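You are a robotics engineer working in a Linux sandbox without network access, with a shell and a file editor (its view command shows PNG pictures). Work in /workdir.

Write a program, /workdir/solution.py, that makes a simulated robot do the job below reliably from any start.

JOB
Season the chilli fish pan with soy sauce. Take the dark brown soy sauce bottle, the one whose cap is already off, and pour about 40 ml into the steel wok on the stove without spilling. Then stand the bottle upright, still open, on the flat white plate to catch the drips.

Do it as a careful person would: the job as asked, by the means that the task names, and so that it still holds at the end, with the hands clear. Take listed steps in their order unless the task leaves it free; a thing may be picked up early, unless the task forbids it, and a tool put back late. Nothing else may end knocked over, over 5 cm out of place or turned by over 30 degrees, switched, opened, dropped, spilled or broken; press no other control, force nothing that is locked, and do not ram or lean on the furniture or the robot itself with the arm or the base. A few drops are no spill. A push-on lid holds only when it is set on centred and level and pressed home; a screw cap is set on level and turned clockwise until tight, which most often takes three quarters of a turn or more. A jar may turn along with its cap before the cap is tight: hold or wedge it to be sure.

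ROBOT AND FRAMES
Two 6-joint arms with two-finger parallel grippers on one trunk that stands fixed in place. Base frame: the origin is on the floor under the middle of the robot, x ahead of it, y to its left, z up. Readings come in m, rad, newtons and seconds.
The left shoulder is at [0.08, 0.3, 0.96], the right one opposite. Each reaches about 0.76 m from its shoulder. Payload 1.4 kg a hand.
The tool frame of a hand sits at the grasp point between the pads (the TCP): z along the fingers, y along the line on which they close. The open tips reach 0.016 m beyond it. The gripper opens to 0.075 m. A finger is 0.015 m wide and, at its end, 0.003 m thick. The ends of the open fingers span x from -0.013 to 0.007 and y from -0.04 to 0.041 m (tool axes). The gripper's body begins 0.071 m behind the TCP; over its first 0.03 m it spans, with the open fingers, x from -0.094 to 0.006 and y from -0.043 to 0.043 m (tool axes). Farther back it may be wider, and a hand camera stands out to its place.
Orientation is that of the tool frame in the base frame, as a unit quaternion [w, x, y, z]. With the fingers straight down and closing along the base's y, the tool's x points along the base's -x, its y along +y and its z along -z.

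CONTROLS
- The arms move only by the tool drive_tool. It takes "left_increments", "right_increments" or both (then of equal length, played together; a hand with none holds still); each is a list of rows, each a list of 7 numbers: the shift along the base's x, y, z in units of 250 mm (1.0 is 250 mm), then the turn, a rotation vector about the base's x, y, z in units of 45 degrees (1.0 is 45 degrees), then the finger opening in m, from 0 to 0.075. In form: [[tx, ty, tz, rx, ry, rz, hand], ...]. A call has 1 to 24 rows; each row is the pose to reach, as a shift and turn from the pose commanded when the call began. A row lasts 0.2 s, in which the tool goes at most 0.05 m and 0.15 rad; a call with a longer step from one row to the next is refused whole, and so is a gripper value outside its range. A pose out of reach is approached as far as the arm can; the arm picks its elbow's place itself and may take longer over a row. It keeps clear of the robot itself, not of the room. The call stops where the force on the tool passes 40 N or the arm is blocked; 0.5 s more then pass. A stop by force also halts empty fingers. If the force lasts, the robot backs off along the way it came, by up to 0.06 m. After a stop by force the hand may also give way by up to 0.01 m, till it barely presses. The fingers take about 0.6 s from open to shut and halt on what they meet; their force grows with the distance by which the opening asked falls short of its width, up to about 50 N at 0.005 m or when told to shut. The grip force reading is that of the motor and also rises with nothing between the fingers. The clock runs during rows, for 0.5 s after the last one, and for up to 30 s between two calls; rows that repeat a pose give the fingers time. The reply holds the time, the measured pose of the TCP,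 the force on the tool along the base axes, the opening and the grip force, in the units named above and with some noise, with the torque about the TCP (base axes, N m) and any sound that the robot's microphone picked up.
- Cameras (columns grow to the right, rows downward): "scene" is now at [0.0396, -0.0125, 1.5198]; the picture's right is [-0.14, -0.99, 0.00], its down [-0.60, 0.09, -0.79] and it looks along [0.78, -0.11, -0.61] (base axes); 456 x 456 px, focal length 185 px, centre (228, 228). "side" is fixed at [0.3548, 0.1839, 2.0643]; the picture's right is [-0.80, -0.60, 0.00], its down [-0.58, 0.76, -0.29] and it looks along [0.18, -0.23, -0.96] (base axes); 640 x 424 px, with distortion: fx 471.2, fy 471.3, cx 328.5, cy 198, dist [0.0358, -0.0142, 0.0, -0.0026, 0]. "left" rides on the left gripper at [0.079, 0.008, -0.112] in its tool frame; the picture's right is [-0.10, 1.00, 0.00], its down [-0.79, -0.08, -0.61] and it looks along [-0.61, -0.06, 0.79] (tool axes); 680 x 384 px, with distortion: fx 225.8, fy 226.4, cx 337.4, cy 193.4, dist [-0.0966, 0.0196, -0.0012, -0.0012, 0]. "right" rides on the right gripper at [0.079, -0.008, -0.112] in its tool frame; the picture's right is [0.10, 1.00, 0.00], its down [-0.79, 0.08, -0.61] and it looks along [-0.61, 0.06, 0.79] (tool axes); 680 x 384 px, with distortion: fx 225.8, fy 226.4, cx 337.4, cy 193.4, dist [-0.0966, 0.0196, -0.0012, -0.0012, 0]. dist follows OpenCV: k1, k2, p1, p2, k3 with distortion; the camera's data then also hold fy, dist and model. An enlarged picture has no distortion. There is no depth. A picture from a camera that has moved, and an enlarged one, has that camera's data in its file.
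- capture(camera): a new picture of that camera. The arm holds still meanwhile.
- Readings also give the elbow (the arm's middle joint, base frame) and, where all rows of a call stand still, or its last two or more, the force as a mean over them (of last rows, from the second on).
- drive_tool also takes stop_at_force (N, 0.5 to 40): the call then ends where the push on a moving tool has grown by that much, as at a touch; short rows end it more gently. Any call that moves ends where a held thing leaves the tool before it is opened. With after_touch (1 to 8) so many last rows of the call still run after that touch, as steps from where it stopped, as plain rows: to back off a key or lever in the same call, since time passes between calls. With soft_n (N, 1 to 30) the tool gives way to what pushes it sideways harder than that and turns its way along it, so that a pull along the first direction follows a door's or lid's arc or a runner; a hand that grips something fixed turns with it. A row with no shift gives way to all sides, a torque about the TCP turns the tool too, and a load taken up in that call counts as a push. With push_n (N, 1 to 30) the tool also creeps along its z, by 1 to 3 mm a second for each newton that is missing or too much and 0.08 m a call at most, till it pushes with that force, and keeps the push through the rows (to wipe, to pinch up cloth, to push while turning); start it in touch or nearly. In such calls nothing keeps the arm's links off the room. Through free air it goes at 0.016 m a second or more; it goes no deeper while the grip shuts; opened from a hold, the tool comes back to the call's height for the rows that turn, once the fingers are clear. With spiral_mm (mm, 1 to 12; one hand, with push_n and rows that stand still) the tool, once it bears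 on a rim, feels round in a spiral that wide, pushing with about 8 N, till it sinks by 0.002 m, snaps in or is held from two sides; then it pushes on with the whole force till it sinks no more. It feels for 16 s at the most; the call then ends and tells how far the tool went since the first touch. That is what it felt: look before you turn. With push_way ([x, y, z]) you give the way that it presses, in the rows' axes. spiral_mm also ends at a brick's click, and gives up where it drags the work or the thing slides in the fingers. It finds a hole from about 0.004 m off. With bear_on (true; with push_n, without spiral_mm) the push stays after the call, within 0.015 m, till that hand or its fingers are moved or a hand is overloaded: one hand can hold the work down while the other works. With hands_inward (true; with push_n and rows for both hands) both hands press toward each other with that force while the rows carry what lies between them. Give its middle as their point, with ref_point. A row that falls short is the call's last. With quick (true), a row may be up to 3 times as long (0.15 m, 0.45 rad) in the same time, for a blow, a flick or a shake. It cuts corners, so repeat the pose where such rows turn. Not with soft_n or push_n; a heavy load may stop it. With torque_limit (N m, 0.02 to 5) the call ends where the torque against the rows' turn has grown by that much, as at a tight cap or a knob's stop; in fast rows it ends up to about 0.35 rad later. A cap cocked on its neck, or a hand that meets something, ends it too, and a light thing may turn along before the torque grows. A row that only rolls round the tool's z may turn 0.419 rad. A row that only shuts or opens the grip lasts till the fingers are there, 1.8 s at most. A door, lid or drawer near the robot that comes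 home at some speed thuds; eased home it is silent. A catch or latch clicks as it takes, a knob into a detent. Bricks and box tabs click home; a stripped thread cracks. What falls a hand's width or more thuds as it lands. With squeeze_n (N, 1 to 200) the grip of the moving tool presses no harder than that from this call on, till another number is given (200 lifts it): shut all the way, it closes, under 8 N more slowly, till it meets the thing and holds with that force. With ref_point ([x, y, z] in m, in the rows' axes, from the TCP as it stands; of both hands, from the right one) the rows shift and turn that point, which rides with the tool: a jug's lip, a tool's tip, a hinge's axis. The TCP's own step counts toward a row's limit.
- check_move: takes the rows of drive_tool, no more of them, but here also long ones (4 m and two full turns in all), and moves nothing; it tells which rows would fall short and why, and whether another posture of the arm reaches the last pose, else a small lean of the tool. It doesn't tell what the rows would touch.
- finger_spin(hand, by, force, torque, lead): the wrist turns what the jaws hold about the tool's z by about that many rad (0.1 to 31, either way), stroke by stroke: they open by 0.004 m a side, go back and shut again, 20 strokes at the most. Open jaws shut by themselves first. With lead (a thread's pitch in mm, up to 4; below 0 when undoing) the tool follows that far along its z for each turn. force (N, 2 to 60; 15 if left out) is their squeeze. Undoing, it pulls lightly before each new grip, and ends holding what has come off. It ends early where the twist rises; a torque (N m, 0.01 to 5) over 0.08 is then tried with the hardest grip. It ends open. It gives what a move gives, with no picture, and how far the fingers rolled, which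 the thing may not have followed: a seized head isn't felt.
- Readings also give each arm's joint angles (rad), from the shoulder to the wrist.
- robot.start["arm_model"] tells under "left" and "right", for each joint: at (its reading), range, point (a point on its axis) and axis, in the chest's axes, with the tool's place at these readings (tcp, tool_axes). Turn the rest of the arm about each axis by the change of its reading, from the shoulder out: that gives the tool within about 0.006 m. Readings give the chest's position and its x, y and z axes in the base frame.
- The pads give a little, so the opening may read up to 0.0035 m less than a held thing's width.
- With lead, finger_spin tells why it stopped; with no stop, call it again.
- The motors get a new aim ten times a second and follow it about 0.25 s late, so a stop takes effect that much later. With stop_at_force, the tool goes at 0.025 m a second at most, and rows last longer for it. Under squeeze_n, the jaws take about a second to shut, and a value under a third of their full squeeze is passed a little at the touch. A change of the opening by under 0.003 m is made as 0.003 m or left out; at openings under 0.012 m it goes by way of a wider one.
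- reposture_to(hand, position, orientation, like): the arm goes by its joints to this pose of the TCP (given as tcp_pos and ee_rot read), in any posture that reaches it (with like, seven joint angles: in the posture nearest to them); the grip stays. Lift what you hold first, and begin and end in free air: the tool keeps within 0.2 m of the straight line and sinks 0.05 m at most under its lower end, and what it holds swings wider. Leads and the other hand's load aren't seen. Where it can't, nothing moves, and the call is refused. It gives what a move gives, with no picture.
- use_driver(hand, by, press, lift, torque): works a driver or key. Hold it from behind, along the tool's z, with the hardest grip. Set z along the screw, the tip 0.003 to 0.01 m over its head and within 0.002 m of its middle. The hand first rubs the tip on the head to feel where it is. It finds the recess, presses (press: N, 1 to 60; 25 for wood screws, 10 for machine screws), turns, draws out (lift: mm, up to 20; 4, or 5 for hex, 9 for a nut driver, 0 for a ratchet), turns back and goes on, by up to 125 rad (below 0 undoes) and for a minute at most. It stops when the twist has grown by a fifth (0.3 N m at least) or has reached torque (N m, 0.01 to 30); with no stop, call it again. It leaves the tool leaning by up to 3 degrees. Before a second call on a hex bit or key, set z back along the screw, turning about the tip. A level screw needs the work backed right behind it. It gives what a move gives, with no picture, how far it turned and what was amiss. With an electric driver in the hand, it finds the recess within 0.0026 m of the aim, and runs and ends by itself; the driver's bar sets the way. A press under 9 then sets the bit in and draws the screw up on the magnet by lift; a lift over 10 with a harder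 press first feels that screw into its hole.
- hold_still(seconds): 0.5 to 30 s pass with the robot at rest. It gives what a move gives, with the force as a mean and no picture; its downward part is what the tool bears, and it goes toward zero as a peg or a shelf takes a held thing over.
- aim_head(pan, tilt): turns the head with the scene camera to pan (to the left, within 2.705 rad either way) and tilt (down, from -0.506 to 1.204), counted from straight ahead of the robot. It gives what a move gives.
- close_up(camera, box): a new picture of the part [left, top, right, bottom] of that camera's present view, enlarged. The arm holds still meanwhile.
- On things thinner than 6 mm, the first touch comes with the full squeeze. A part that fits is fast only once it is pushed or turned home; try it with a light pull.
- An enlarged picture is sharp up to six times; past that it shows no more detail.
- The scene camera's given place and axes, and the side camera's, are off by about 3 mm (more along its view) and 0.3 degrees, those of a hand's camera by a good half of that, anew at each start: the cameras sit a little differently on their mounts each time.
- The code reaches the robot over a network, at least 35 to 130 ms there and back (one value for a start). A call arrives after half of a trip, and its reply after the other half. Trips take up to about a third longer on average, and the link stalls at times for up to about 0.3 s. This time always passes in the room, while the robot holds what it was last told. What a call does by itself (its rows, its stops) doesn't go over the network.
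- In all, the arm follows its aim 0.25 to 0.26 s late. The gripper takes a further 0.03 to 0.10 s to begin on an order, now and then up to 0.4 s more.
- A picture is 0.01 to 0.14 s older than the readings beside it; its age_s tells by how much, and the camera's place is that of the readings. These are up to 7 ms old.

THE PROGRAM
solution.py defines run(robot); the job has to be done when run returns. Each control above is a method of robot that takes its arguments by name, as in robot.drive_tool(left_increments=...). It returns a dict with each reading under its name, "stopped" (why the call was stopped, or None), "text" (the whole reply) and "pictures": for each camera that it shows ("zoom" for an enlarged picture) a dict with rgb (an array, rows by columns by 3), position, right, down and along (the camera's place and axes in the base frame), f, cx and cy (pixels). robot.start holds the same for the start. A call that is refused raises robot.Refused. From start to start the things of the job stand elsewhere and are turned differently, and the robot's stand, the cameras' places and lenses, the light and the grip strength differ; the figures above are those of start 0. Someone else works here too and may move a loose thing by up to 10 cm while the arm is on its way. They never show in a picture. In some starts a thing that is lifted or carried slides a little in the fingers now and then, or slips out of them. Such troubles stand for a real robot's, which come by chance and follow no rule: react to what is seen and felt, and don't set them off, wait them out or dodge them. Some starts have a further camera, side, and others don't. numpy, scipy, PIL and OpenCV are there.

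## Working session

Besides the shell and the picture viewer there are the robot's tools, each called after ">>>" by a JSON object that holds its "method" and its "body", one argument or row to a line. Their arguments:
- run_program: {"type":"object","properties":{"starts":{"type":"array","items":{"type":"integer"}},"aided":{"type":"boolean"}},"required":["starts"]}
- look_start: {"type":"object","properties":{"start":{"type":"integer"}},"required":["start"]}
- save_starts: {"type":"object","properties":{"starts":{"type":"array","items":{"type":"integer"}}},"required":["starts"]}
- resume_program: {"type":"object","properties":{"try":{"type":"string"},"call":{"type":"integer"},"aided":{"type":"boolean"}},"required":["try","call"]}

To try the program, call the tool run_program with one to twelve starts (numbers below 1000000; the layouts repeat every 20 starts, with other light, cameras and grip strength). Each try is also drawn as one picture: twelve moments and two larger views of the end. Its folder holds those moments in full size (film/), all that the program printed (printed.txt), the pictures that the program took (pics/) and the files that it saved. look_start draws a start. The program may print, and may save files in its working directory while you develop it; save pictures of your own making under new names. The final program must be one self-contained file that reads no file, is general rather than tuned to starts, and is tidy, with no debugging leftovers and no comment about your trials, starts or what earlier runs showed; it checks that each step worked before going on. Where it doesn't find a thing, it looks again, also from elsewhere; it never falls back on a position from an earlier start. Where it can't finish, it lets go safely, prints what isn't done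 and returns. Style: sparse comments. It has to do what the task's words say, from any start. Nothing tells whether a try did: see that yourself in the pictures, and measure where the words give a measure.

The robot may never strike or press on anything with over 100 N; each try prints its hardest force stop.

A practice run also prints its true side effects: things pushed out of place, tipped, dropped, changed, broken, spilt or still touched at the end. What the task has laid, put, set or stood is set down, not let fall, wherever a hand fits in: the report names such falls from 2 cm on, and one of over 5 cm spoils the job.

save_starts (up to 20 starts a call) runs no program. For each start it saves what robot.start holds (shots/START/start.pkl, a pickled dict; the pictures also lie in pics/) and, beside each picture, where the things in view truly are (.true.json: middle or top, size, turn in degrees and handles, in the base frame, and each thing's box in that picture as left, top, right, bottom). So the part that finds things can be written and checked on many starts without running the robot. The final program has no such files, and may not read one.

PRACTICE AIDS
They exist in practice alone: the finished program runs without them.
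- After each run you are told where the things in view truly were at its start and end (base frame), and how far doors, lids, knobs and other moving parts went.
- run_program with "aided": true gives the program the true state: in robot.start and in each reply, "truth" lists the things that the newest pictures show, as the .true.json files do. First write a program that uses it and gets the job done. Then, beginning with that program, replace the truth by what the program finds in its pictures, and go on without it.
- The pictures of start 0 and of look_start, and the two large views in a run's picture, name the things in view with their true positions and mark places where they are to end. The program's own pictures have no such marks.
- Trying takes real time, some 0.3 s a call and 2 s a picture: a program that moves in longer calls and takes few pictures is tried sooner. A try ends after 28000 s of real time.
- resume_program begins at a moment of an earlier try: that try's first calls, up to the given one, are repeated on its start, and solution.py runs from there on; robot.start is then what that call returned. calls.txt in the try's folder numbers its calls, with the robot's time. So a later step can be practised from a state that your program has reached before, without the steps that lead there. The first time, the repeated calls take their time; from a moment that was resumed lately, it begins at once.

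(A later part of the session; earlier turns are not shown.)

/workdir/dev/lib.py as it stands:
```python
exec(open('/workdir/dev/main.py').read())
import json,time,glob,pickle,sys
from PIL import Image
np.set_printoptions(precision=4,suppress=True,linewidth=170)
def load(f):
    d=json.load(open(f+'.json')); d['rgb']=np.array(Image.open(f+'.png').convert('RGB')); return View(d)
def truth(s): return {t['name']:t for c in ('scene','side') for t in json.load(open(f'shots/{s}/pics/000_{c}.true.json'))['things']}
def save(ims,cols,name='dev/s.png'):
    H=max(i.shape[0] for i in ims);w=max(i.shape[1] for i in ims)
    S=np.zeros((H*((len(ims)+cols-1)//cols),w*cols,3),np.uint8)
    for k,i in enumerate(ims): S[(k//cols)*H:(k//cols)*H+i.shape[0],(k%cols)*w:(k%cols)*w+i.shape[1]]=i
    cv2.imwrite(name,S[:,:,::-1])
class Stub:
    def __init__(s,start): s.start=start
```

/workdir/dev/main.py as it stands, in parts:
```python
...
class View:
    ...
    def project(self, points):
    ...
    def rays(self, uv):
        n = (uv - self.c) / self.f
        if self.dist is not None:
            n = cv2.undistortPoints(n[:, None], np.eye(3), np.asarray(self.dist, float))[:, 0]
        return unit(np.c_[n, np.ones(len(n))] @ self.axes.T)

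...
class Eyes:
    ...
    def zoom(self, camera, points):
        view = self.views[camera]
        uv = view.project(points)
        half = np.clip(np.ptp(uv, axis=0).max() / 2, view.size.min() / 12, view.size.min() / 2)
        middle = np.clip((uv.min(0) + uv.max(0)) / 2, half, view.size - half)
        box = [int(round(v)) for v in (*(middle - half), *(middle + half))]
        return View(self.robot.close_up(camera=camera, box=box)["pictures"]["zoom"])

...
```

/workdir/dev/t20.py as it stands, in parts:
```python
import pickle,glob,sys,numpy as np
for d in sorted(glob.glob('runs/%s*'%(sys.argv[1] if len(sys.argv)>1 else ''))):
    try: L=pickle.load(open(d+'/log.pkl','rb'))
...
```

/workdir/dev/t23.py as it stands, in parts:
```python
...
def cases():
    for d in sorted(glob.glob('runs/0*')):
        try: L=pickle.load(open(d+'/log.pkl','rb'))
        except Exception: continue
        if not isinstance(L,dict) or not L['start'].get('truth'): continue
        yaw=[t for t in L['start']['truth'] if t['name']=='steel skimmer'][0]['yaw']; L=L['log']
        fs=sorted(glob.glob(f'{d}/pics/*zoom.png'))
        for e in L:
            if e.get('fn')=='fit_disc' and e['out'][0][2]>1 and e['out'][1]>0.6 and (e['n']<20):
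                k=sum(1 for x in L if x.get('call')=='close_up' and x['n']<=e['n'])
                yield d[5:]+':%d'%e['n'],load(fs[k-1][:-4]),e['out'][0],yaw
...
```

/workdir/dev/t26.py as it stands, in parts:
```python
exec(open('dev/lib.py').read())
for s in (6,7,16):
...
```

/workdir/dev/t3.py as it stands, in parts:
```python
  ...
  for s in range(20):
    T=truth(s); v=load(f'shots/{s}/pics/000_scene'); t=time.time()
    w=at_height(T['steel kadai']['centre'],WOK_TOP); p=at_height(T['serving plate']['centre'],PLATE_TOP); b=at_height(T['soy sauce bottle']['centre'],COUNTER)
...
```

>>> {"method": "run_program", "body": {
  "starts": [100,101,102,103,104,105,106,107,108,109]
}}

```text
start 100: the program ran to its end; ended at 121 s after 148 calls; force stops 0; side effects: none; picture: runs/016_start100/film.png
truly, at the start (base frame, m): soy sauce bottle middle [0.402, 0.114, 0.994], turned -46.0 degrees; steel kadai middle [0.722, -0.11, 1.076], turned -89.0 degrees; serving plate middle [0.65, 0.15, 0.92], turned -90.0 degrees; back left burner knob middle [0.572, -0.255, 0.954], turned to 0.0 degrees (shut 0.0, open 170.0); back right burner knob middle [0.572, -0.388, 0.954], turned to 0.0 degrees (shut 0.0, open 170.0); front left burner knob middle [0.572, -0.122, 0.954], turned to 0.0 degrees (shut 0.0, open 170.0); bottle cap middle [0.55, 0.45, 0.918], turned -90.0 degrees; front right burner knob middle [0.572, -0.521, 0.954], turned to 0.0 degrees (shut 0.0, open 170.0); igniter button middle [0.59, -0.057, 0.951], slid to -0.0 (shut 0.0, open 0.006); top drawer unit drawer middle [0.612, 0.385, 0.779], slid to 0.0 (shut 0.0, open 0.475); pan support middle [0.717, -0.425, 1.012], turned -41.0 degrees; small burner head middle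 [0.717, -0.425, 1.008], turned -40.0 degrees; steel skimmer middle [0.658, -0.165, 1.103], turned -142.0 degrees; tablespoon middle [0.53, 0.65, 0.919], turned -90.0 degrees; pan support middle [0.722, -0.11, 1.012], turned -43.0 degrees; second drawer unit drawer middle [0.612, 0.385, 0.635], slid to 0.0 (shut 0.0, open 0.475)
truly, at the end (base frame, m): soy sauce bottle middle [0.652, 0.148, 1.0], turned -32.0 degrees; steel kadai middle [0.722, -0.11, 1.076], turned -89.0 degrees; serving plate middle [0.65, 0.15, 0.92], turned -90.0 degrees; back left burner knob middle [0.572, -0.255, 0.954], turned to 0.0 degrees (shut 0.0, open 170.0); back right burner knob middle [0.572, -0.388, 0.954], turned to 0.0 degrees (shut 0.0, open 170.0); front left burner knob middle [0.572, -0.122, 0.954], turned to 0.0 degrees (shut 0.0, open 170.0); front right burner knob middle [0.572, -0.521, 0.954], turned to 0.0 degrees (shut 0.0, open 170.0); igniter button middle [0.59, -0.057, 0.951], slid to -0.0 (shut 0.0, open 0.006); pan support middle [0.717, -0.425, 1.012], turned -41.0 degrees; small burner head middle [0.717, -0.425, 1.008], turned -40.0 degrees; steel skimmer middle [0.658, -0.165, 1.103], turned -142.0 degrees; pan support middle [0.722, -0.11, 1.012], turned -43.0 degrees; large burner head middle [0.722, -0.11, 1.008], turned -15.0 degrees; bottle cap middle [0.55, 0.45, 0.918], turned -90.0 degrees
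truly, parts that move: back left burner knob turns from 0 (shut) to 170 (open) degrees: 0 at the start, 0 to 0 on the way, 0 at the end; back right burner knob turns from 0 (shut) to 170 (open) degrees: 0 at the start, 0 to 0 on the way, 0 at the end; front left burner knob turns from 0 (shut) to 170 (open) degrees: 0 at the start, 0 to 0 on the way, 0 at the end; front right burner knob turns from 0 (shut) to 170 (open) degrees: 0 at the start, 0 to 0 on the way, 0 at the end; igniter button slides from 0 (shut) to 6 (open) mm: -0 at the start, -0 to -0 on the way, -0 at the end; top drawer unit drawer slides from 0 (shut) to 475 (open) mm: 0 at the start, 0 to 0 on the way, 0 at the end; second drawer unit drawer slides from 0 (shut) to 475 (open) mm: 0 at the start, 0 to 0 on the way, 0 at the end
Poured 41 of 112 ml.
Done: the bottle stands open on the plate.

start 101: the program ran to its end; ended at 128 s after 147 calls; force stops 0; side effects: none; picture: runs/016_start101/film.png
truly, at the start (base frame, m): soy sauce bottle middle [0.424, 0.162, 0.994], turned 2.0 degrees; steel kadai middle [0.672, -0.06, 1.076], turned -89.0 degrees; serving plate middle [0.584, 0.268, 0.92], turned 168.0 degrees; back right burner knob middle [0.522, -0.338, 0.954], turned to 0.0 degrees (shut 0.0, open 170.0); back left burner knob middle [0.522, -0.205, 0.954], turned to 0.0 degrees (shut 0.0, open 170.0); front right burner knob middle [0.522, -0.471, 0.954], turned to 0.0 degrees (shut 0.0, open 170.0); bottle cap middle [0.5, 0.5, 0.918], turned -90.0 degrees; front left burner knob middle [0.522, -0.072, 0.954], turned to 0.0 degrees (shut 0.0, open 170.0); tablespoon middle [0.48, 0.7, 0.919], turned -90.0 degrees; igniter button middle [0.54,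 -0.007, 0.951], slid to -0.0 (shut 0.0, open 0.006); pan support middle [0.667, -0.375, 1.012], turned -41.0 degrees; small burner head middle [0.667, -0.375, 1.008], turned -40.0 degrees; top drawer unit drawer middle [0.562, 0.435, 0.779], slid to 0.0 (shut 0.0, open 0.475); steel skimmer middle [0.608, -0.115, 1.103], turned -142.0 degrees
truly, at the end (base frame, m): soy sauce bottle middle [0.585, 0.269, 1.0], turned 18.0 degrees; steel kadai middle [0.672, -0.06, 1.076], turned -89.0 degrees; serving plate middle [0.584, 0.268, 0.92], turned 168.0 degrees; back right burner knob middle [0.522, -0.338, 0.954], turned to 0.0 degrees (shut 0.0, open 170.0); back left burner knob middle [0.522, -0.205, 0.954], turned to 0.0 degrees (shut 0.0, open 170.0); front right burner knob middle [0.522, -0.471, 0.954], turned to 0.0 degrees (shut 0.0, open 170.0); front left burner knob middle [0.522, -0.072, 0.954], turned to 0.0 degrees (shut 0.0, open 170.0); igniter button middle [0.54, -0.007, 0.951], slid to -0.0 (shut 0.0, open 0.006); pan support middle [0.667, -0.375, 1.012], turned -41.0 degrees; small burner head middle [0.667, -0.375, 1.008], turned -40.0 degrees; bottle cap middle [0.5, 0.5, 0.918], turned -90.0 degrees; steel skimmer middle [0.608, -0.115, 1.103], turned -142.0 degrees
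truly, parts that move: back right burner knob turns from 0 (shut) to 170 (open) degrees: 0 at the start, 0 to 0 on the way, 0 at the end; back left burner knob turns from 0 (shut) to 170 (open) degrees: 0 at the start, 0 to 0 on the way, 0 at the end; front right burner knob turns from 0 (shut) to 170 (open) degrees: 0 at the start, 0 to 0 on the way, 0 at the end; front left burner knob turns from 0 (shut) to 170 (open) degrees: 0 at the start, 0 to 0 on the way, 0 at the end; igniter button slides from 0 (shut) to 6 (open) mm: -0 at the start, -0 to -0 on the way, -0 at the end; top drawer unit drawer slides from 0 (shut) to 475 (open) mm: 0 at the start, 0 to 0 on the way, 0 at the end
Poured 38 of 120 ml.
Done: the bottle stands open on the plate.

start 102: the program ran to its end; ended at 121 s after 146 calls; force stops 0; side effects: none; picture: runs/016_start102/film.png
truly, at the start (base frame, m): soy sauce bottle middle [0.406, 0.158, 0.994], turned 43.0 degrees; steel kadai middle [0.672, -0.16, 1.076], turned -89.0 degrees; serving plate middle [0.58, 0.139, 0.92], turned -171.0 degrees; back left burner knob middle [0.522, -0.305, 0.954], turned to 0.0 degrees (shut 0.0, open 170.0); front left burner knob middle [0.522, -0.172, 0.954], turned to 0.0 degrees (shut 0.0, open 170.0); back right burner knob middle [0.522, -0.438, 0.954], turned to 0.0 degrees (shut 0.0, open 170.0); tablespoon middle [0.48, 0.6, 0.919], turned -90.0 degrees; bottle cap middle [0.5, 0.4, 0.918], turned -90.0 degrees; igniter button middle [0.54, -0.107, 0.951], slid to -0.0 (shut 0.0, open 0.006); front right burner knob middle [0.522, -0.571, 0.954], turned to 0.0 degrees (shut 0.0, open 170.0); steel skimmer middle [0.608, -0.215, 1.103], turned -142.0 degrees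; pan support middle [0.672, -0.16, 1.012], turned -43.0 degrees; large burner head middle [0.672, -0.16, 1.008], turned -15.0 degrees; pan support middle [0.667, -0.475, 1.012], turned -41.0 degrees; small burner head middle [0.667, -0.475, 1.008], turned -40.0 degrees; top drawer unit drawer middle [0.562, 0.335, 0.779], slid to 0.0 (shut 0.0, open 0.475)
truly, at the end (base frame, m): soy sauce bottle middle [0.583, 0.14, 1.0], turned 49.0 degrees; steel kadai middle [0.672, -0.16, 1.076], turned -89.0 degrees; serving plate middle [0.58, 0.139, 0.92], turned -171.0 degrees; back left burner knob middle [0.522, -0.305, 0.954], turned to 0.0 degrees (shut 0.0, open 170.0); front left burner knob middle [0.522, -0.172, 0.954], turned to 0.0 degrees (shut 0.0, open 170.0); back right burner knob middle [0.522, -0.438, 0.954], turned to 0.0 degrees (shut 0.0, open 170.0); igniter button middle [0.54, -0.107, 0.951], slid to -0.0 (shut 0.0, open 0.006); front right burner knob middle [0.522, -0.571, 0.954], turned to 0.0 degrees (shut 0.0, open 170.0); bottle cap middle [0.5, 0.4, 0.918], turned -90.0 degrees; steel skimmer middle [0.608, -0.215, 1.103], turned -142.0 degrees; pan support middle [0.672, -0.16, 1.012], turned -43.0 degrees; large burner head middle [0.672, -0.16, 1.008], turned -15.0 degrees; pan support middle [0.667, -0.475, 1.012], turned -41.0 degrees; small burner head middle [0.667, -0.475, 1.008], turned -40.0 degrees
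truly, parts that move: back left burner knob turns from 0 (shut) to 170 (open) degrees: 0 at the start, 0 to 0 on the way, 0 at the end; front left burner knob turns from 0 (shut) to 170 (open) degrees: 0 at the start, 0 to 0 on the way, 0 at the end; back right burner knob turns from 0 (shut) to 170 (open) degrees: 0 at the start, 0 to 0 on the way, 0 at the end; igniter button slides from 0 (shut) to 6 (open) mm: -0 at the start, -0 to -0 on the way, -0 at the end; front right burner knob turns from 0 (shut) to 170 (open) degrees: 0 at the start, 0 to 0 on the way, 0 at the end; top drawer unit drawer slides from 0 (shut) to 475 (open) mm: 0 at the start, 0 to 0 on the way, 0 at the end
Poured 38 of 102 ml.
Done: the bottle stands open on the plate.

start 103: the program ran to its end; ended at 131 s after 158 calls; force stops 0; side effects: none; picture: runs/016_start103/film.png
truly, at the start (base frame, m): soy sauce bottle middle [0.386, 0.211, 0.994], turned 86.0 degrees; steel kadai middle [0.672, -0.06, 1.076], turned -89.0 degrees; serving plate middle [0.6, 0.2, 0.92], turned -90.0 degrees; back right burner knob middle [0.522, -0.338, 0.954], turned to 0.0 degrees (shut 0.0, open 170.0); back left burner knob middle [0.522, -0.205, 0.954], turned to 0.0 degrees (shut 0.0, open 170.0); front right burner knob middle [0.522, -0.471, 0.954], turned to 0.0 degrees (shut 0.0, open 170.0); bottle cap middle [0.5, 0.5, 0.918], turned -90.0 degrees; front left burner knob middle [0.522, -0.072, 0.954], turned to 0.0 degrees (shut 0.0, open 170.0); tablespoon middle [0.48, 0.7, 0.919], turned -90.0 degrees; igniter button middle [0.54, -0.007, 0.951], slid to -0.0 (shut 0.0, open 0.006); pan support middle [0.667, -0.375, 1.012], turned -41.0 degrees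; small burner head middle [0.667, -0.375, 1.008], turned -40.0 degrees; top drawer unit drawer middle [0.562, 0.435, 0.779], slid to 0.0 (shut 0.0, open 0.475); steel skimmer middle [0.608, -0.115, 1.103], turned -142.0 degrees
truly, at the end (base frame, m): soy sauce bottle middle [0.606, 0.198, 1.0], turned 91.0 degrees; steel kadai middle [0.672, -0.06, 1.076], turned -89.0 degrees; serving plate middle [0.6, 0.2, 0.92], turned -90.0 degrees; back right burner knob middle [0.522, -0.338, 0.954], turned to 0.0 degrees (shut 0.0, open 170.0); back left burner knob middle [0.522, -0.205, 0.954], turned to 0.0 degrees (shut 0.0, open 170.0); front right burner knob middle [0.522, -0.471, 0.954], turned to 0.0 degrees (shut 0.0, open 170.0); front left burner knob middle [0.522, -0.072, 0.954], turned to 0.0 degrees (shut 0.0, open 170.0); igniter button middle [0.54, -0.007, 0.951], slid to -0.0 (shut 0.0, open 0.006); pan support middle [0.667, -0.375, 1.012], turned -41.0 degrees; small burner head middle [0.667, -0.375, 1.008], turned -40.0 degrees; steel skimmer middle [0.608, -0.115, 1.103], turned -142.0 degrees
truly, parts that move: back right burner knob turns from 0 (shut) to 170 (open) degrees: 0 at the start, 0 to 0 on the way, 0 at the end; back left burner knob turns from 0 (shut) to 170 (open) degrees: 0 at the start, 0 to 0 on the way, 0 at the end; front right burner knob turns from 0 (shut) to 170 (open) degrees: 0 at the start, 0 to 0 on the way, 0 at the end; front left burner knob turns from 0 (shut) to 170 (open) degrees: 0 at the start, 0 to 0 on the way, 0 at the end; igniter button slides from 0 (shut) to 6 (open) mm: -0 at the start, -0 to -0 on the way, -0 at the end; top drawer unit drawer slides from 0 (shut) to 475 (open) mm: 0 at the start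, 0 to 0 on the way, 0 at the end
Poured 39 of 124 ml.
Done: the bottle stands open on the plate.

start 104: the program ran to its end; ended at 129 s after 149 calls; force stops 0; side effects: none; picture: runs/016_start104/film.png
truly, at the start (base frame, m): soy sauce bottle middle [0.391, 0.153, 0.994], turned -79.0 degrees; steel kadai middle [0.672, -0.06, 1.076], turned -89.0 degrees; serving plate middle [0.584, 0.255, 0.92], turned 74.0 degrees; back right burner knob middle [0.522, -0.338, 0.954], turned to 0.0 degrees (shut 0.0, open 170.0); back left burner knob middle [0.522, -0.205, 0.954], turned to 0.0 degrees (shut 0.0, open 170.0); front right burner knob middle [0.522, -0.471, 0.954], turned to 0.0 degrees (shut 0.0, open 170.0); bottle cap middle [0.5, 0.5, 0.918], turned -90.0 degrees; front left burner knob middle [0.522, -0.072, 0.954], turned to 0.0 degrees (shut 0.0, open 170.0); tablespoon middle [0.48, 0.7, 0.919], turned -90.0 degrees; pan support middle [0.667, -0.375, 1.012], turned -41.0 degrees; small burner head middle [0.667, -0.375, 1.008], turned -40.0 degrees; top drawer unit drawer middle [0.562, 0.435, 0.779], slid to 0.0 (shut 0.0, open 0.475); steel skimmer middle [0.608, -0.115, 1.103], turned -142.0 degrees
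truly, at the end (base frame, m): soy sauce bottle middle [0.583, 0.253, 1.0], turned -60.0 degrees; steel kadai middle [0.672, -0.06, 1.076], turned -89.0 degrees; serving plate middle [0.584, 0.255, 0.92], turned 74.0 degrees; back right burner knob middle [0.522, -0.338, 0.954], turned to 0.0 degrees (shut 0.0, open 170.0); back left burner knob middle [0.522, -0.205, 0.954], turned to 0.0 degrees (shut 0.0, open 170.0); front right burner knob middle [0.522, -0.471, 0.954], turned to 0.0 degrees (shut 0.0, open 170.0); front left burner knob middle [0.522, -0.072, 0.954], turned to 0.0 degrees (shut 0.0, open 170.0); pan support middle [0.667, -0.375, 1.012], turned -41.0 degrees; small burner head middle [0.667, -0.375, 1.008], turned -40.0 degrees; bottle cap middle [0.5, 0.5, 0.918], turned -90.0 degrees; steel skimmer middle [0.608, -0.115, 1.103], turned -142.0 degrees
truly, parts that move: back right burner knob turns from 0 (shut) to 170 (open) degrees: 0 at the start, 0 to 0 on the way, 0 at the end; back left burner knob turns from 0 (shut) to 170 (open) degrees: 0 at the start, 0 to 0 on the way, 0 at the end; front right burner knob turns from 0 (shut) to 170 (open) degrees: 0 at the start, 0 to 0 on the way, 0 at the end; front left burner knob turns from 0 (shut) to 170 (open) degrees: 0 at the start, 0 to 0 on the way, 0 at the end; top drawer unit drawer slides from 0 (shut) to 475 (open) mm: 0 at the start, 0 to 0 on the way, 0 at the end; igniter button slides from 0 (shut) to 6 (open) mm: -0 at the start, -0 to -0 on the way, -0 at the end
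Poured 38 of 89 ml.
Done: the bottle stands open on the plate.

start 105: the program ran to its end; ended at 123 s after 142 calls; force stops 0; side effects: none; picture: runs/016_start105/film.png
truly, at the start (base frame, m): soy sauce bottle middle [0.374, 0.179, 0.994], turned -33.0 degrees; steel kadai middle [0.672, -0.06, 1.076], turned -89.0 degrees; serving plate middle [0.586, 0.213, 0.92], turned 95.0 degrees; back right burner knob middle [0.522, -0.338, 0.954], turned to 0.0 degrees (shut 0.0, open 170.0); back left burner knob middle [0.522, -0.205, 0.954], turned to 0.0 degrees (shut 0.0, open 170.0); front right burner knob middle [0.522, -0.471, 0.954], turned to 0.0 degrees (shut 0.0, open 170.0); bottle cap middle [0.5, 0.5, 0.918], turned -90.0 degrees; front left burner knob middle [0.522, -0.072, 0.954], turned to 0.0 degrees (shut 0.0, open 170.0); tablespoon middle [0.48, 0.7, 0.919], turned -90.0 degrees; igniter button middle [0.54, -0.007, 0.951], slid to -0.0 (shut 0.0, open 0.006); pan support middle [0.667, -0.375, 1.012], turned -41.0 degrees; small burner head middle [0.667, -0.375, 1.008], turned -40.0 degrees; top drawer unit drawer middle [0.562, 0.435, 0.779], slid to 0.0 (shut 0.0, open 0.475); steel skimmer middle [0.608, -0.115, 1.103], turned -142.0 degrees
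truly, at the end (base frame, m): soy sauce bottle middle [0.588, 0.213, 1.0], turned -25.0 degrees; steel kadai middle [0.672, -0.06, 1.076], turned -89.0 degrees; serving plate middle [0.586, 0.213, 0.92], turned 95.0 degrees; back right burner knob middle [0.522, -0.338, 0.954], turned to 0.0 degrees (shut 0.0, open 170.0); back left burner knob middle [0.522, -0.205, 0.954], turned to 0.0 degrees (shut 0.0, open 170.0); front right burner knob middle [0.522, -0.471, 0.954], turned to 0.0 degrees (shut 0.0, open 170.0); front left burner knob middle [0.522, -0.072, 0.954], turned to 0.0 degrees (shut 0.0, open 170.0); igniter button middle [0.54, -0.007, 0.951], slid to -0.0 (shut 0.0, open 0.006); pan support middle [0.667, -0.375, 1.012], turned -41.0 degrees; small burner head middle [0.667, -0.375, 1.008], turned -40.0 degrees; bottle cap middle [0.5, 0.5, 0.918], turned -90.0 degrees; steel skimmer middle [0.608, -0.115, 1.103], turned -142.0 degrees
truly, parts that move: back right burner knob turns from 0 (shut) to 170 (open) degrees: 0 at the start, 0 to 0 on the way, 0 at the end; back left burner knob turns from 0 (shut) to 170 (open) degrees: 0 at the start, 0 to 0 on the way, 0 at the end; front right burner knob turns from 0 (shut) to 170 (open) degrees: 0 at the start, 0 to 0 on the way, 0 at the end; front left burner knob turns from 0 (shut) to 170 (open) degrees: 0 at the start, 0 to 0 on the way, 0 at the end; igniter button slides from 0 (shut) to 6 (open) mm: -0 at the start, -0 to -0 on the way, -0 at the end; top drawer unit drawer slides from 0 (shut) to 475 (open) mm: 0 at the start, 0 to 0 on the way, 0 at the end
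Poured 38 of 122 ml.
Done: the bottle stands open on the plate.

start 106: the program ran to its end; ended at 126 s after 160 calls; force stops 0; side effects: none; picture: runs/016_start106/film.png
truly, at the start (base frame, m): soy sauce bottle middle [0.502, -0.093, 0.994], turned -111.0 degrees; steel kadai middle [0.433, -0.518, 1.076], turned -134.0 degrees; serving plate middle [0.551, -0.26, 0.92], turned -45.0 degrees; igniter button middle [0.377, -0.387, 0.951], slid to -0.0 (shut 0.0, open 0.006); front left burner knob middle [0.318, -0.42, 0.954], turned to 0.0 degrees (shut 0.0, open 170.0); steel skimmer middle [0.348, -0.511, 1.103], turned 173.0 degrees; large burner head middle [0.433, -0.518, 1.008], turned -60.0 degrees; pan support middle [0.433, -0.518, 1.012], turned -88.0 degrees; back left burner knob middle [0.224, -0.514, 0.954], turned to 0.0 degrees (shut 0.0, open 170.0); chopped garlic bowl middle [0.672, -0.396, 0.929], turned -135.0 degrees; back right burner knob middle [0.13, -0.608, 0.954], turned to 0.0 degrees (shut 0.0, open 170.0); salt pot lid middle [0.806, -0.361, 0.984], turned -135.0 degrees; gas stove middle [0.42, -0.719, 0.958], turned -135.0 degrees; salt pot middle [0.806, -0.361, 0.941], turned -127.0 degrees; bottle cap middle [0.707, 0.0, 0.918], turned -135.0 degrees
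truly, at the end (base frame, m): soy sauce bottle middle [0.555, -0.26, 1.0], turned -144.0 degrees; steel kadai middle [0.433, -0.518, 1.076], turned -134.0 degrees; serving plate middle [0.551, -0.26, 0.92], turned -45.0 degrees; front left burner knob middle [0.318, -0.42, 0.954], turned to 0.0 degrees (shut 0.0, open 170.0); steel skimmer middle [0.348, -0.511, 1.103], turned 173.0 degrees; back left burner knob middle [0.224, -0.514, 0.954], turned to 0.0 degrees (shut 0.0, open 170.0); back right burner knob middle [0.13, -0.608, 0.954], turned to 0.0 degrees (shut 0.0, open 170.0)
truly, parts that move: igniter button slides from 0 (shut) to 6 (open) mm: -0 at the start, -0 to -0 on the way, -0 at the end; front left burner knob turns from 0 (shut) to 170 (open) degrees: 0 at the start, 0 to 0 on the way, 0 at the end; back left burner knob turns from 0 (shut) to 170 (open) degrees: 0 at the start, 0 to 0 on the way, 0 at the end; back right burner knob turns from 0 (shut) to 170 (open) degrees: 0 at the start, 0 to 0 on the way, 0 at the end; top drawer unit drawer slides from 0 (shut) to 475 (open) mm: 0 at the start, 0 to 0 on the way, 0 at the end; second drawer unit drawer slides from 0 (shut) to 475 (open) mm: 0 at the start, 0 to 0 on the way, 0 at the end
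Poured 42 of 108 ml.
Done: the bottle stands open on the plate.

start 107: the program ran to its end; ended at 120 s after 161 calls; force stops 0; side effects: none; picture: runs/016_start107/film.png
truly, at the start (base frame, m): soy sauce bottle middle [0.562, -0.039, 0.994], turned 101.0 degrees; steel kadai middle [0.468, -0.482, 1.076], turned -134.0 degrees; serving plate middle [0.624, -0.214, 0.92], turned 140.0 degrees; front left burner knob middle [0.354, -0.385, 0.954], turned to 0.0 degrees (shut 0.0, open 170.0); igniter button middle [0.413, -0.352, 0.951], slid to -0.0 (shut 0.0, open 0.006); back left burner knob middle [0.259, -0.479, 0.954], turned to 0.0 degrees (shut 0.0, open 170.0); steel skimmer middle [0.383, -0.476, 1.103], turned 173.0 degrees; large burner head middle [0.468, -0.482, 1.008], turned -60.0 degrees; pan support middle [0.468, -0.482, 1.012], turned -88.0 degrees; back right burner knob middle [0.165, -0.573, 0.954], turned to 0.0 degrees (shut 0.0, open 170.0); small burner head middle [0.242, -0.702, 1.008], turned -85.0 degrees; pan support middle [0.242, -0.702, 1.012], turned -86.0 degrees; gas stove middle [0.455, -0.683, 0.958], turned -135.0 degrees; chopped garlic bowl middle [0.707, -0.361, 0.929], turned -135.0 degrees; front right burner knob middle [0.071, -0.667, 0.954], turned to 0.0 degrees (shut 0.0, open 170.0)
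truly, at the end (base frame, m): soy sauce bottle middle [0.628, -0.212, 1.0], turned 68.0 degrees; steel kadai middle [0.468, -0.482, 1.076], turned -134.0 degrees; serving plate middle [0.624, -0.214, 0.92], turned 140.0 degrees; front left burner knob middle [0.354, -0.385, 0.954], turned to 0.0 degrees (shut 0.0, open 170.0); steel skimmer middle [0.383, -0.476, 1.103], turned 173.0 degrees; back left burner knob middle [0.259, -0.479, 0.954], turned to 0.0 degrees (shut 0.0, open 170.0); pan support middle [0.468, -0.482, 1.012], turned -88.0 degrees; back right burner knob middle [0.165, -0.573, 0.954], turned to 0.0 degrees (shut 0.0, open 170.0)
truly, parts that move: front left burner knob turns from 0 (shut) to 170 (open) degrees: 0 at the start, 0 to 0 on the way, 0 at the end; igniter button slides from 0 (shut) to 6 (open) mm: -0 at the start, -0 to -0 on the way, -0 at the end; back left burner knob turns from 0 (shut) to 170 (open) degrees: 0 at the start, 0 to 0 on the way, 0 at the end; back right burner knob turns from 0 (shut) to 170 (open) degrees: 0 at the start, 0 to 0 on the way, 0 at the end; front right burner knob turns from 0 (shut) to 170 (open) degrees: 0 at the start, 0 to 0 on the way, 0 at the end; top drawer unit drawer slides from 0 (shut) to 475 (open) mm: 0 at the start, 0 to 0 on the way, 0 at the end; second drawer unit drawer slides from 0 (shut) to 475 (open) mm: 0 at the start, 0 to 0 on the way, 0 at the end
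Poured 38 of 121 ml.
Done: the bottle stands open on the plate.

start 108: the program ran to its end; ended at 136 s after 166 calls; force stops 0; side effects: none; picture: runs/016_start108/film.png
truly, at the start (base frame, m): soy sauce bottle middle [0.351, 0.2, 0.994], turned -4.0 degrees; steel kadai middle [0.672, -0.11, 1.076], turned -89.0 degrees; serving plate middle [0.59, 0.175, 0.92], turned -180.0 degrees; back left burner knob middle [0.522, -0.255, 0.954], turned to 0.0 degrees (shut 0.0, open 170.0); back right burner knob middle [0.522, -0.388, 0.954], turned to 0.0 degrees (shut 0.0, open 170.0); bottle cap middle [0.5, 0.45, 0.918], turned -90.0 degrees; front left burner knob middle [0.522, -0.122, 0.954], turned to 0.0 degrees (shut 0.0, open 170.0); tablespoon middle [0.48, 0.65, 0.919], turned -90.0 degrees; front right burner knob middle [0.522, -0.521, 0.954], turned to 0.0 degrees (shut 0.0, open 170.0); igniter button middle [0.54, -0.057, 0.951], slid to -0.0 (shut 0.0, open 0.006); pan support middle [0.667, -0.425, 1.012], turned -41.0 degrees; small burner head middle [0.667, -0.425, 1.008], turned -40.0 degrees; steel skimmer middle [0.608, -0.165, 1.103], turned -142.0 degrees; top drawer unit drawer middle [0.562, 0.385, 0.779], slid to 0.0 (shut 0.0, open 0.475); pan support middle [0.672, -0.11, 1.012], turned -43.0 degrees; large burner head middle [0.672, -0.11, 1.008], turned -15.0 degrees
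truly, at the end (base frame, m): soy sauce bottle middle [0.591, 0.177, 1.0], turned 3.0 degrees; steel kadai middle [0.672, -0.11, 1.076], turned -89.0 degrees; serving plate middle [0.59, 0.175, 0.92], turned -179.0 degrees; back left burner knob middle [0.522, -0.255, 0.954], turned to 0.0 degrees (shut 0.0, open 170.0); back right burner knob middle [0.522, -0.388, 0.954], turned to 0.0 degrees (shut 0.0, open 170.0); front left burner knob middle [0.522, -0.122, 0.954], turned to 0.0 degrees (shut 0.0, open 170.0); front right burner knob middle [0.522, -0.521, 0.954], turned to 0.0 degrees (shut 0.0, open 170.0); igniter button middle [0.54, -0.057, 0.951], slid to -0.0 (shut 0.0, open 0.006); bottle cap middle [0.5, 0.45, 0.918], turned -90.0 degrees; pan support middle [0.667, -0.425, 1.012], turned -41.0 degrees; small burner head middle [0.667, -0.425, 1.008], turned -40.0 degrees; steel skimmer middle [0.608, -0.165, 1.103], turned -142.0 degrees; pan support middle [0.672, -0.11, 1.012], turned -43.0 degrees; large burner head middle [0.672, -0.11, 1.008], turned -15.0 degrees
truly, parts that move: back left burner knob turns from 0 (shut) to 170 (open) degrees: 0 at the start, 0 to 0 on the way, 0 at the end; back right burner knob turns from 0 (shut) to 170 (open) degrees: 0 at the start, 0 to 0 on the way, 0 at the end; front left burner knob turns from 0 (shut) to 170 (open) degrees: 0 at the start, 0 to 0 on the way, 0 at the end; front right burner knob turns from 0 (shut) to 170 (open) degrees: 0 at the start, 0 to 0 on the way, 0 at the end; igniter button slides from 0 (shut) to 6 (open) mm: -0 at the start, -0 to -0 on the way, -0 at the end; top drawer unit drawer slides from 0 (shut) to 475 (open) mm: 0 at the start, 0 to 0 on the way, 0 at the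 end
The bottle slid in the fingers; taking it anew.
Poured 38 of 88 ml.
Done: the bottle stands open on the plate.

start 109: the program ran to its end; ended at 118 s after 147 calls; force stops 0; side effects: none; picture: runs/016_start109/film.png
truly, at the start (base frame, m): soy sauce bottle middle [0.411, 0.205, 0.994], turned -75.0 degrees; steel kadai middle [0.672, -0.01, 1.076], turned -89.0 degrees; serving plate middle [0.584, 0.276, 0.92], turned 14.0 degrees; back right burner knob middle [0.522, -0.288, 0.954], turned to 0.0 degrees (shut 0.0, open 170.0); front right burner knob middle [0.522, -0.421, 0.954], turned to 0.0 degrees (shut 0.0, open 170.0); back left burner knob middle [0.522, -0.155, 0.954], turned to 0.0 degrees (shut 0.0, open 170.0); bottle cap middle [0.5, 0.55, 0.918], turned -90.0 degrees; front left burner knob middle [0.522, -0.022, 0.954], turned to 0.0 degrees (shut 0.0, open 170.0); tablespoon middle [0.48, 0.75, 0.919], turned -90.0 degrees; pan support middle [0.667, -0.325, 1.012], turned -41.0 degrees; small burner head middle [0.667, -0.325, 1.008], turned -40.0 degrees; top drawer unit drawer middle [0.562, 0.485, 0.779], slid to 0.0 (shut 0.0, open 0.475); steel skimmer middle [0.608, -0.065, 1.103], turned -142.0 degrees
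truly, at the end (base frame, m): soy sauce bottle middle [0.587, 0.273, 1.0], turned -63.0 degrees; steel kadai middle [0.672, -0.01, 1.076], turned -89.0 degrees; serving plate middle [0.584, 0.276, 0.92], turned 14.0 degrees; back right burner knob middle [0.522, -0.288, 0.954], turned to 0.0 degrees (shut 0.0, open 170.0); front right burner knob middle [0.522, -0.421, 0.954], turned to 0.0 degrees (shut 0.0, open 170.0); back left burner knob middle [0.522, -0.155, 0.954], turned to 0.0 degrees (shut 0.0, open 170.0); front left burner knob middle [0.522, -0.022, 0.954], turned to 0.0 degrees (shut 0.0, open 170.0); pan support middle [0.667, -0.325, 1.012], turned -41.0 degrees; small burner head middle [0.667, -0.325, 1.008], turned -40.0 degrees; steel skimmer middle [0.608, -0.065, 1.103], turned -142.0 degrees
truly, parts that move: back right burner knob turns from 0 (shut) to 170 (open) degrees: 0 at the start, 0 to 0 on the way, 0 at the end; front right burner knob turns from 0 (shut) to 170 (open) degrees: 0 at the start, 0 to 0 on the way, 0 at the end; back left burner knob turns from 0 (shut) to 170 (open) degrees: 0 at the start, 0 to 0 on the way, 0 at the end; front left burner knob turns from 0 (shut) to 170 (open) degrees: 0 at the start, 0 to 0 on the way, 0 at the end; top drawer unit drawer slides from 0 (shut) to 475 (open) mm: 0 at the start, 0 to 0 on the way, 0 at the end; igniter button slides from 0 (shut) to 6 (open) mm: -0 at the start, -0 to -0 on the way, -0 at the end
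Poured 39 of 88 ml.
Done: the bottle stands open on the plate.
```

```bash
cd /workdir && ls runs/016_start100/film | head -20; cat > dev/t28.py <<'E'
exec(open('dev/lib.py').read())
ims=[]
for d in sorted(glob.glob('runs/%s*'%sys.argv[1])):
    fs=sorted(glob.glob(d+'/pics/*zoom.png'))
    im=cv2.resize(np.array(Image.open(fs[-1]).convert('RGB')),(270,270),interpolation=cv2.INTER_AREA)
    cv2.putText(im,d.split('start')[1],(4,18),0,0.6,(255,255,0),2); ims.append(im)
save(ims,5)
E
python dev/t28.py 016
```

```text
00_0s.png
01_1s.png
02_8s.png
03_29s.png
04_40s.png
05_51s.png
06_62s.png
07_73s.png
08_84s.png
09_101s.png
10_114s.png
11_121s.png
```

View /workdir/dev/s.png

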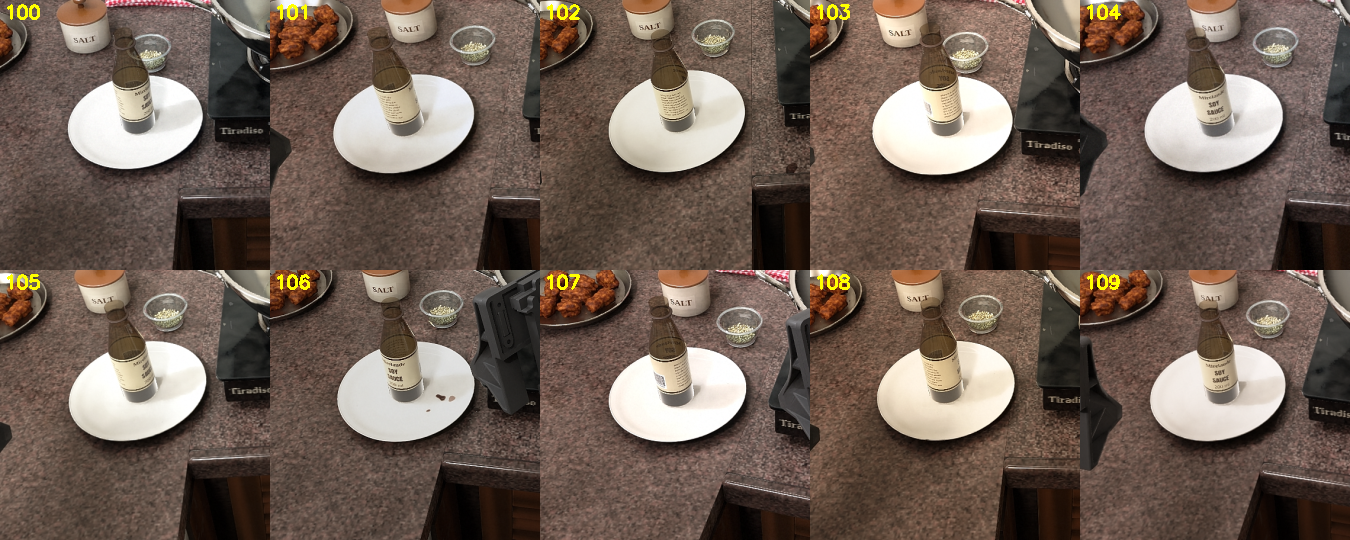

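```bash
cd /workdir && python - <<'E'
exec(open('dev/lib.py').read())
ims=[]
for s in (106,102):
    fs=sorted(glob.glob(f'runs/016_start{s}/pics/*zoom.png'))
    for f in (fs[1],fs[-1]):
        im=cv2.resize(np.array(Image.open(f).convert('RGB')),(340,340),interpolation=cv2.INTER_AREA)
        cv2.putText(im,f'{s} {f[-12:-9]}',(4,18),0,0.6,(255,255,0),2); ims.append(im)
save(ims,4)
E
```

```text
(no output)
```

View /workdir/dev/s.png

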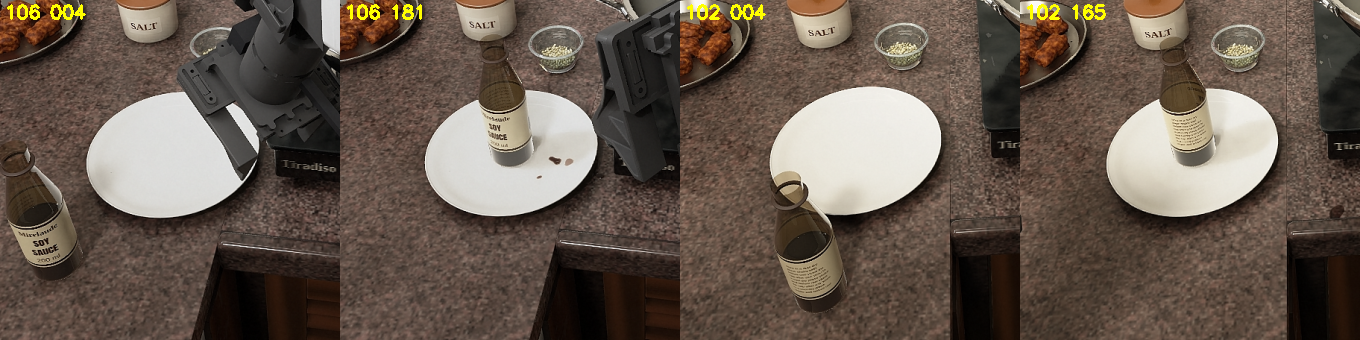

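```bash
cd /workdir && python - <<'E'
exec(open('dev/lib.py').read())
d='runs/016_start106'
v=load(d+'/pics/000_scene'); uv=v.project(np.array([0.551,-0.26,0.92]))
z=load(sorted(glob.glob(d+'/pics/*zoom.png'))[-1][:-4])
for px in ([555-340,160],[569-340,162],[539-340,177]):
    r=z.rays(np.array([px])*z.size[0]/340.)[0]; print((z.pos+r*(0.917-z.pos[2])/r[2]).round(3))
z=load(sorted(glob.glob('runs/016_start102/pics/*zoom.png'))[-1][:-4]); r=z.rays(np.array([[1337-1020,212]])*z.size[0]/340.)[0]; print('102',(z.pos+r*(0.91-z.pos[2])/r[2]).round(3))
ims=[]
for f in sorted(glob.glob(d+'/film/*.png'))[3:]:
    im=np.array(Image.open(f).convert('RGB')); k=im.shape[0]/456; x,y=(uv*k).astype(int); h=int(32*k)
    c=cv2.resize(im[y-h:y+h,x-h:x+h],(256,256),interpolation=cv2.INTER_CUBIC); cv2.putText(c,f.split('/')[-1][:-4],(4,18),0,0.6,(255,0,0),2); ims.append(c)
save(ims,5)
E
sed -n '25,160p' runs/016_start106/calls.txt | awk 'NR%12==1' | cut -c1-100
```

```text
[ 0.514 -0.294  0.917]
[ 0.501 -0.305  0.917]
[ 0.503 -0.266  0.917]
102 [ 0.487 -0.028  0.91 ]
25 26.9 s drive_tool
37 36.2 s drive_tool
49 44.0 s drive_tool
61 52.4 s drive_tool
73 59.9 s close_up
85 67.3 s drive_tool
97 74.2 s capture
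109 80.2 s drive_tool
121 87.5 s drive_tool
133 95.6 s drive_tool
145 110.7 s drive_tool
157 123.5 s drive_tool
```

View /workdir/dev/s.png

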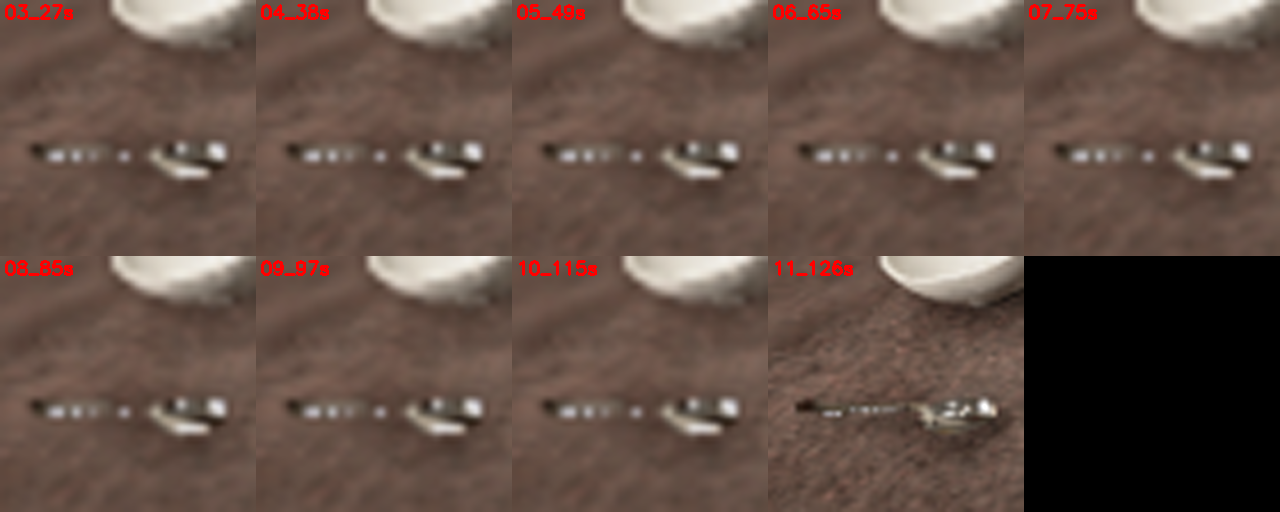

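```bash
cd /workdir && python - <<'E'
exec(open('dev/lib.py').read())
d='runs/016_start106'
v=load(d+'/pics/000_scene'); uv=v.project(np.array([0.551,-0.26,0.92]))
ims=[]
for f in sorted(glob.glob(d+'/film/*.png'))[3:]:
    im=np.array(Image.open(f).convert('RGB')); k=im.shape[0]/456; x,y=(uv*k).astype(int); x+=(im.shape[1]-im.shape[0])//2; h=int(32*k)
    c=cv2.resize(im[y-h:y+h,x-h:x+h],(256,256),interpolation=cv2.INTER_CUBIC); cv2.putText(c,f.split('/')[-1][:-4],(4,18),0,0.6,(255,0,0),2); ims.append(c)
print(im.shape)
save(ims,5)
E
```

```text
(400, 640, 3)
```

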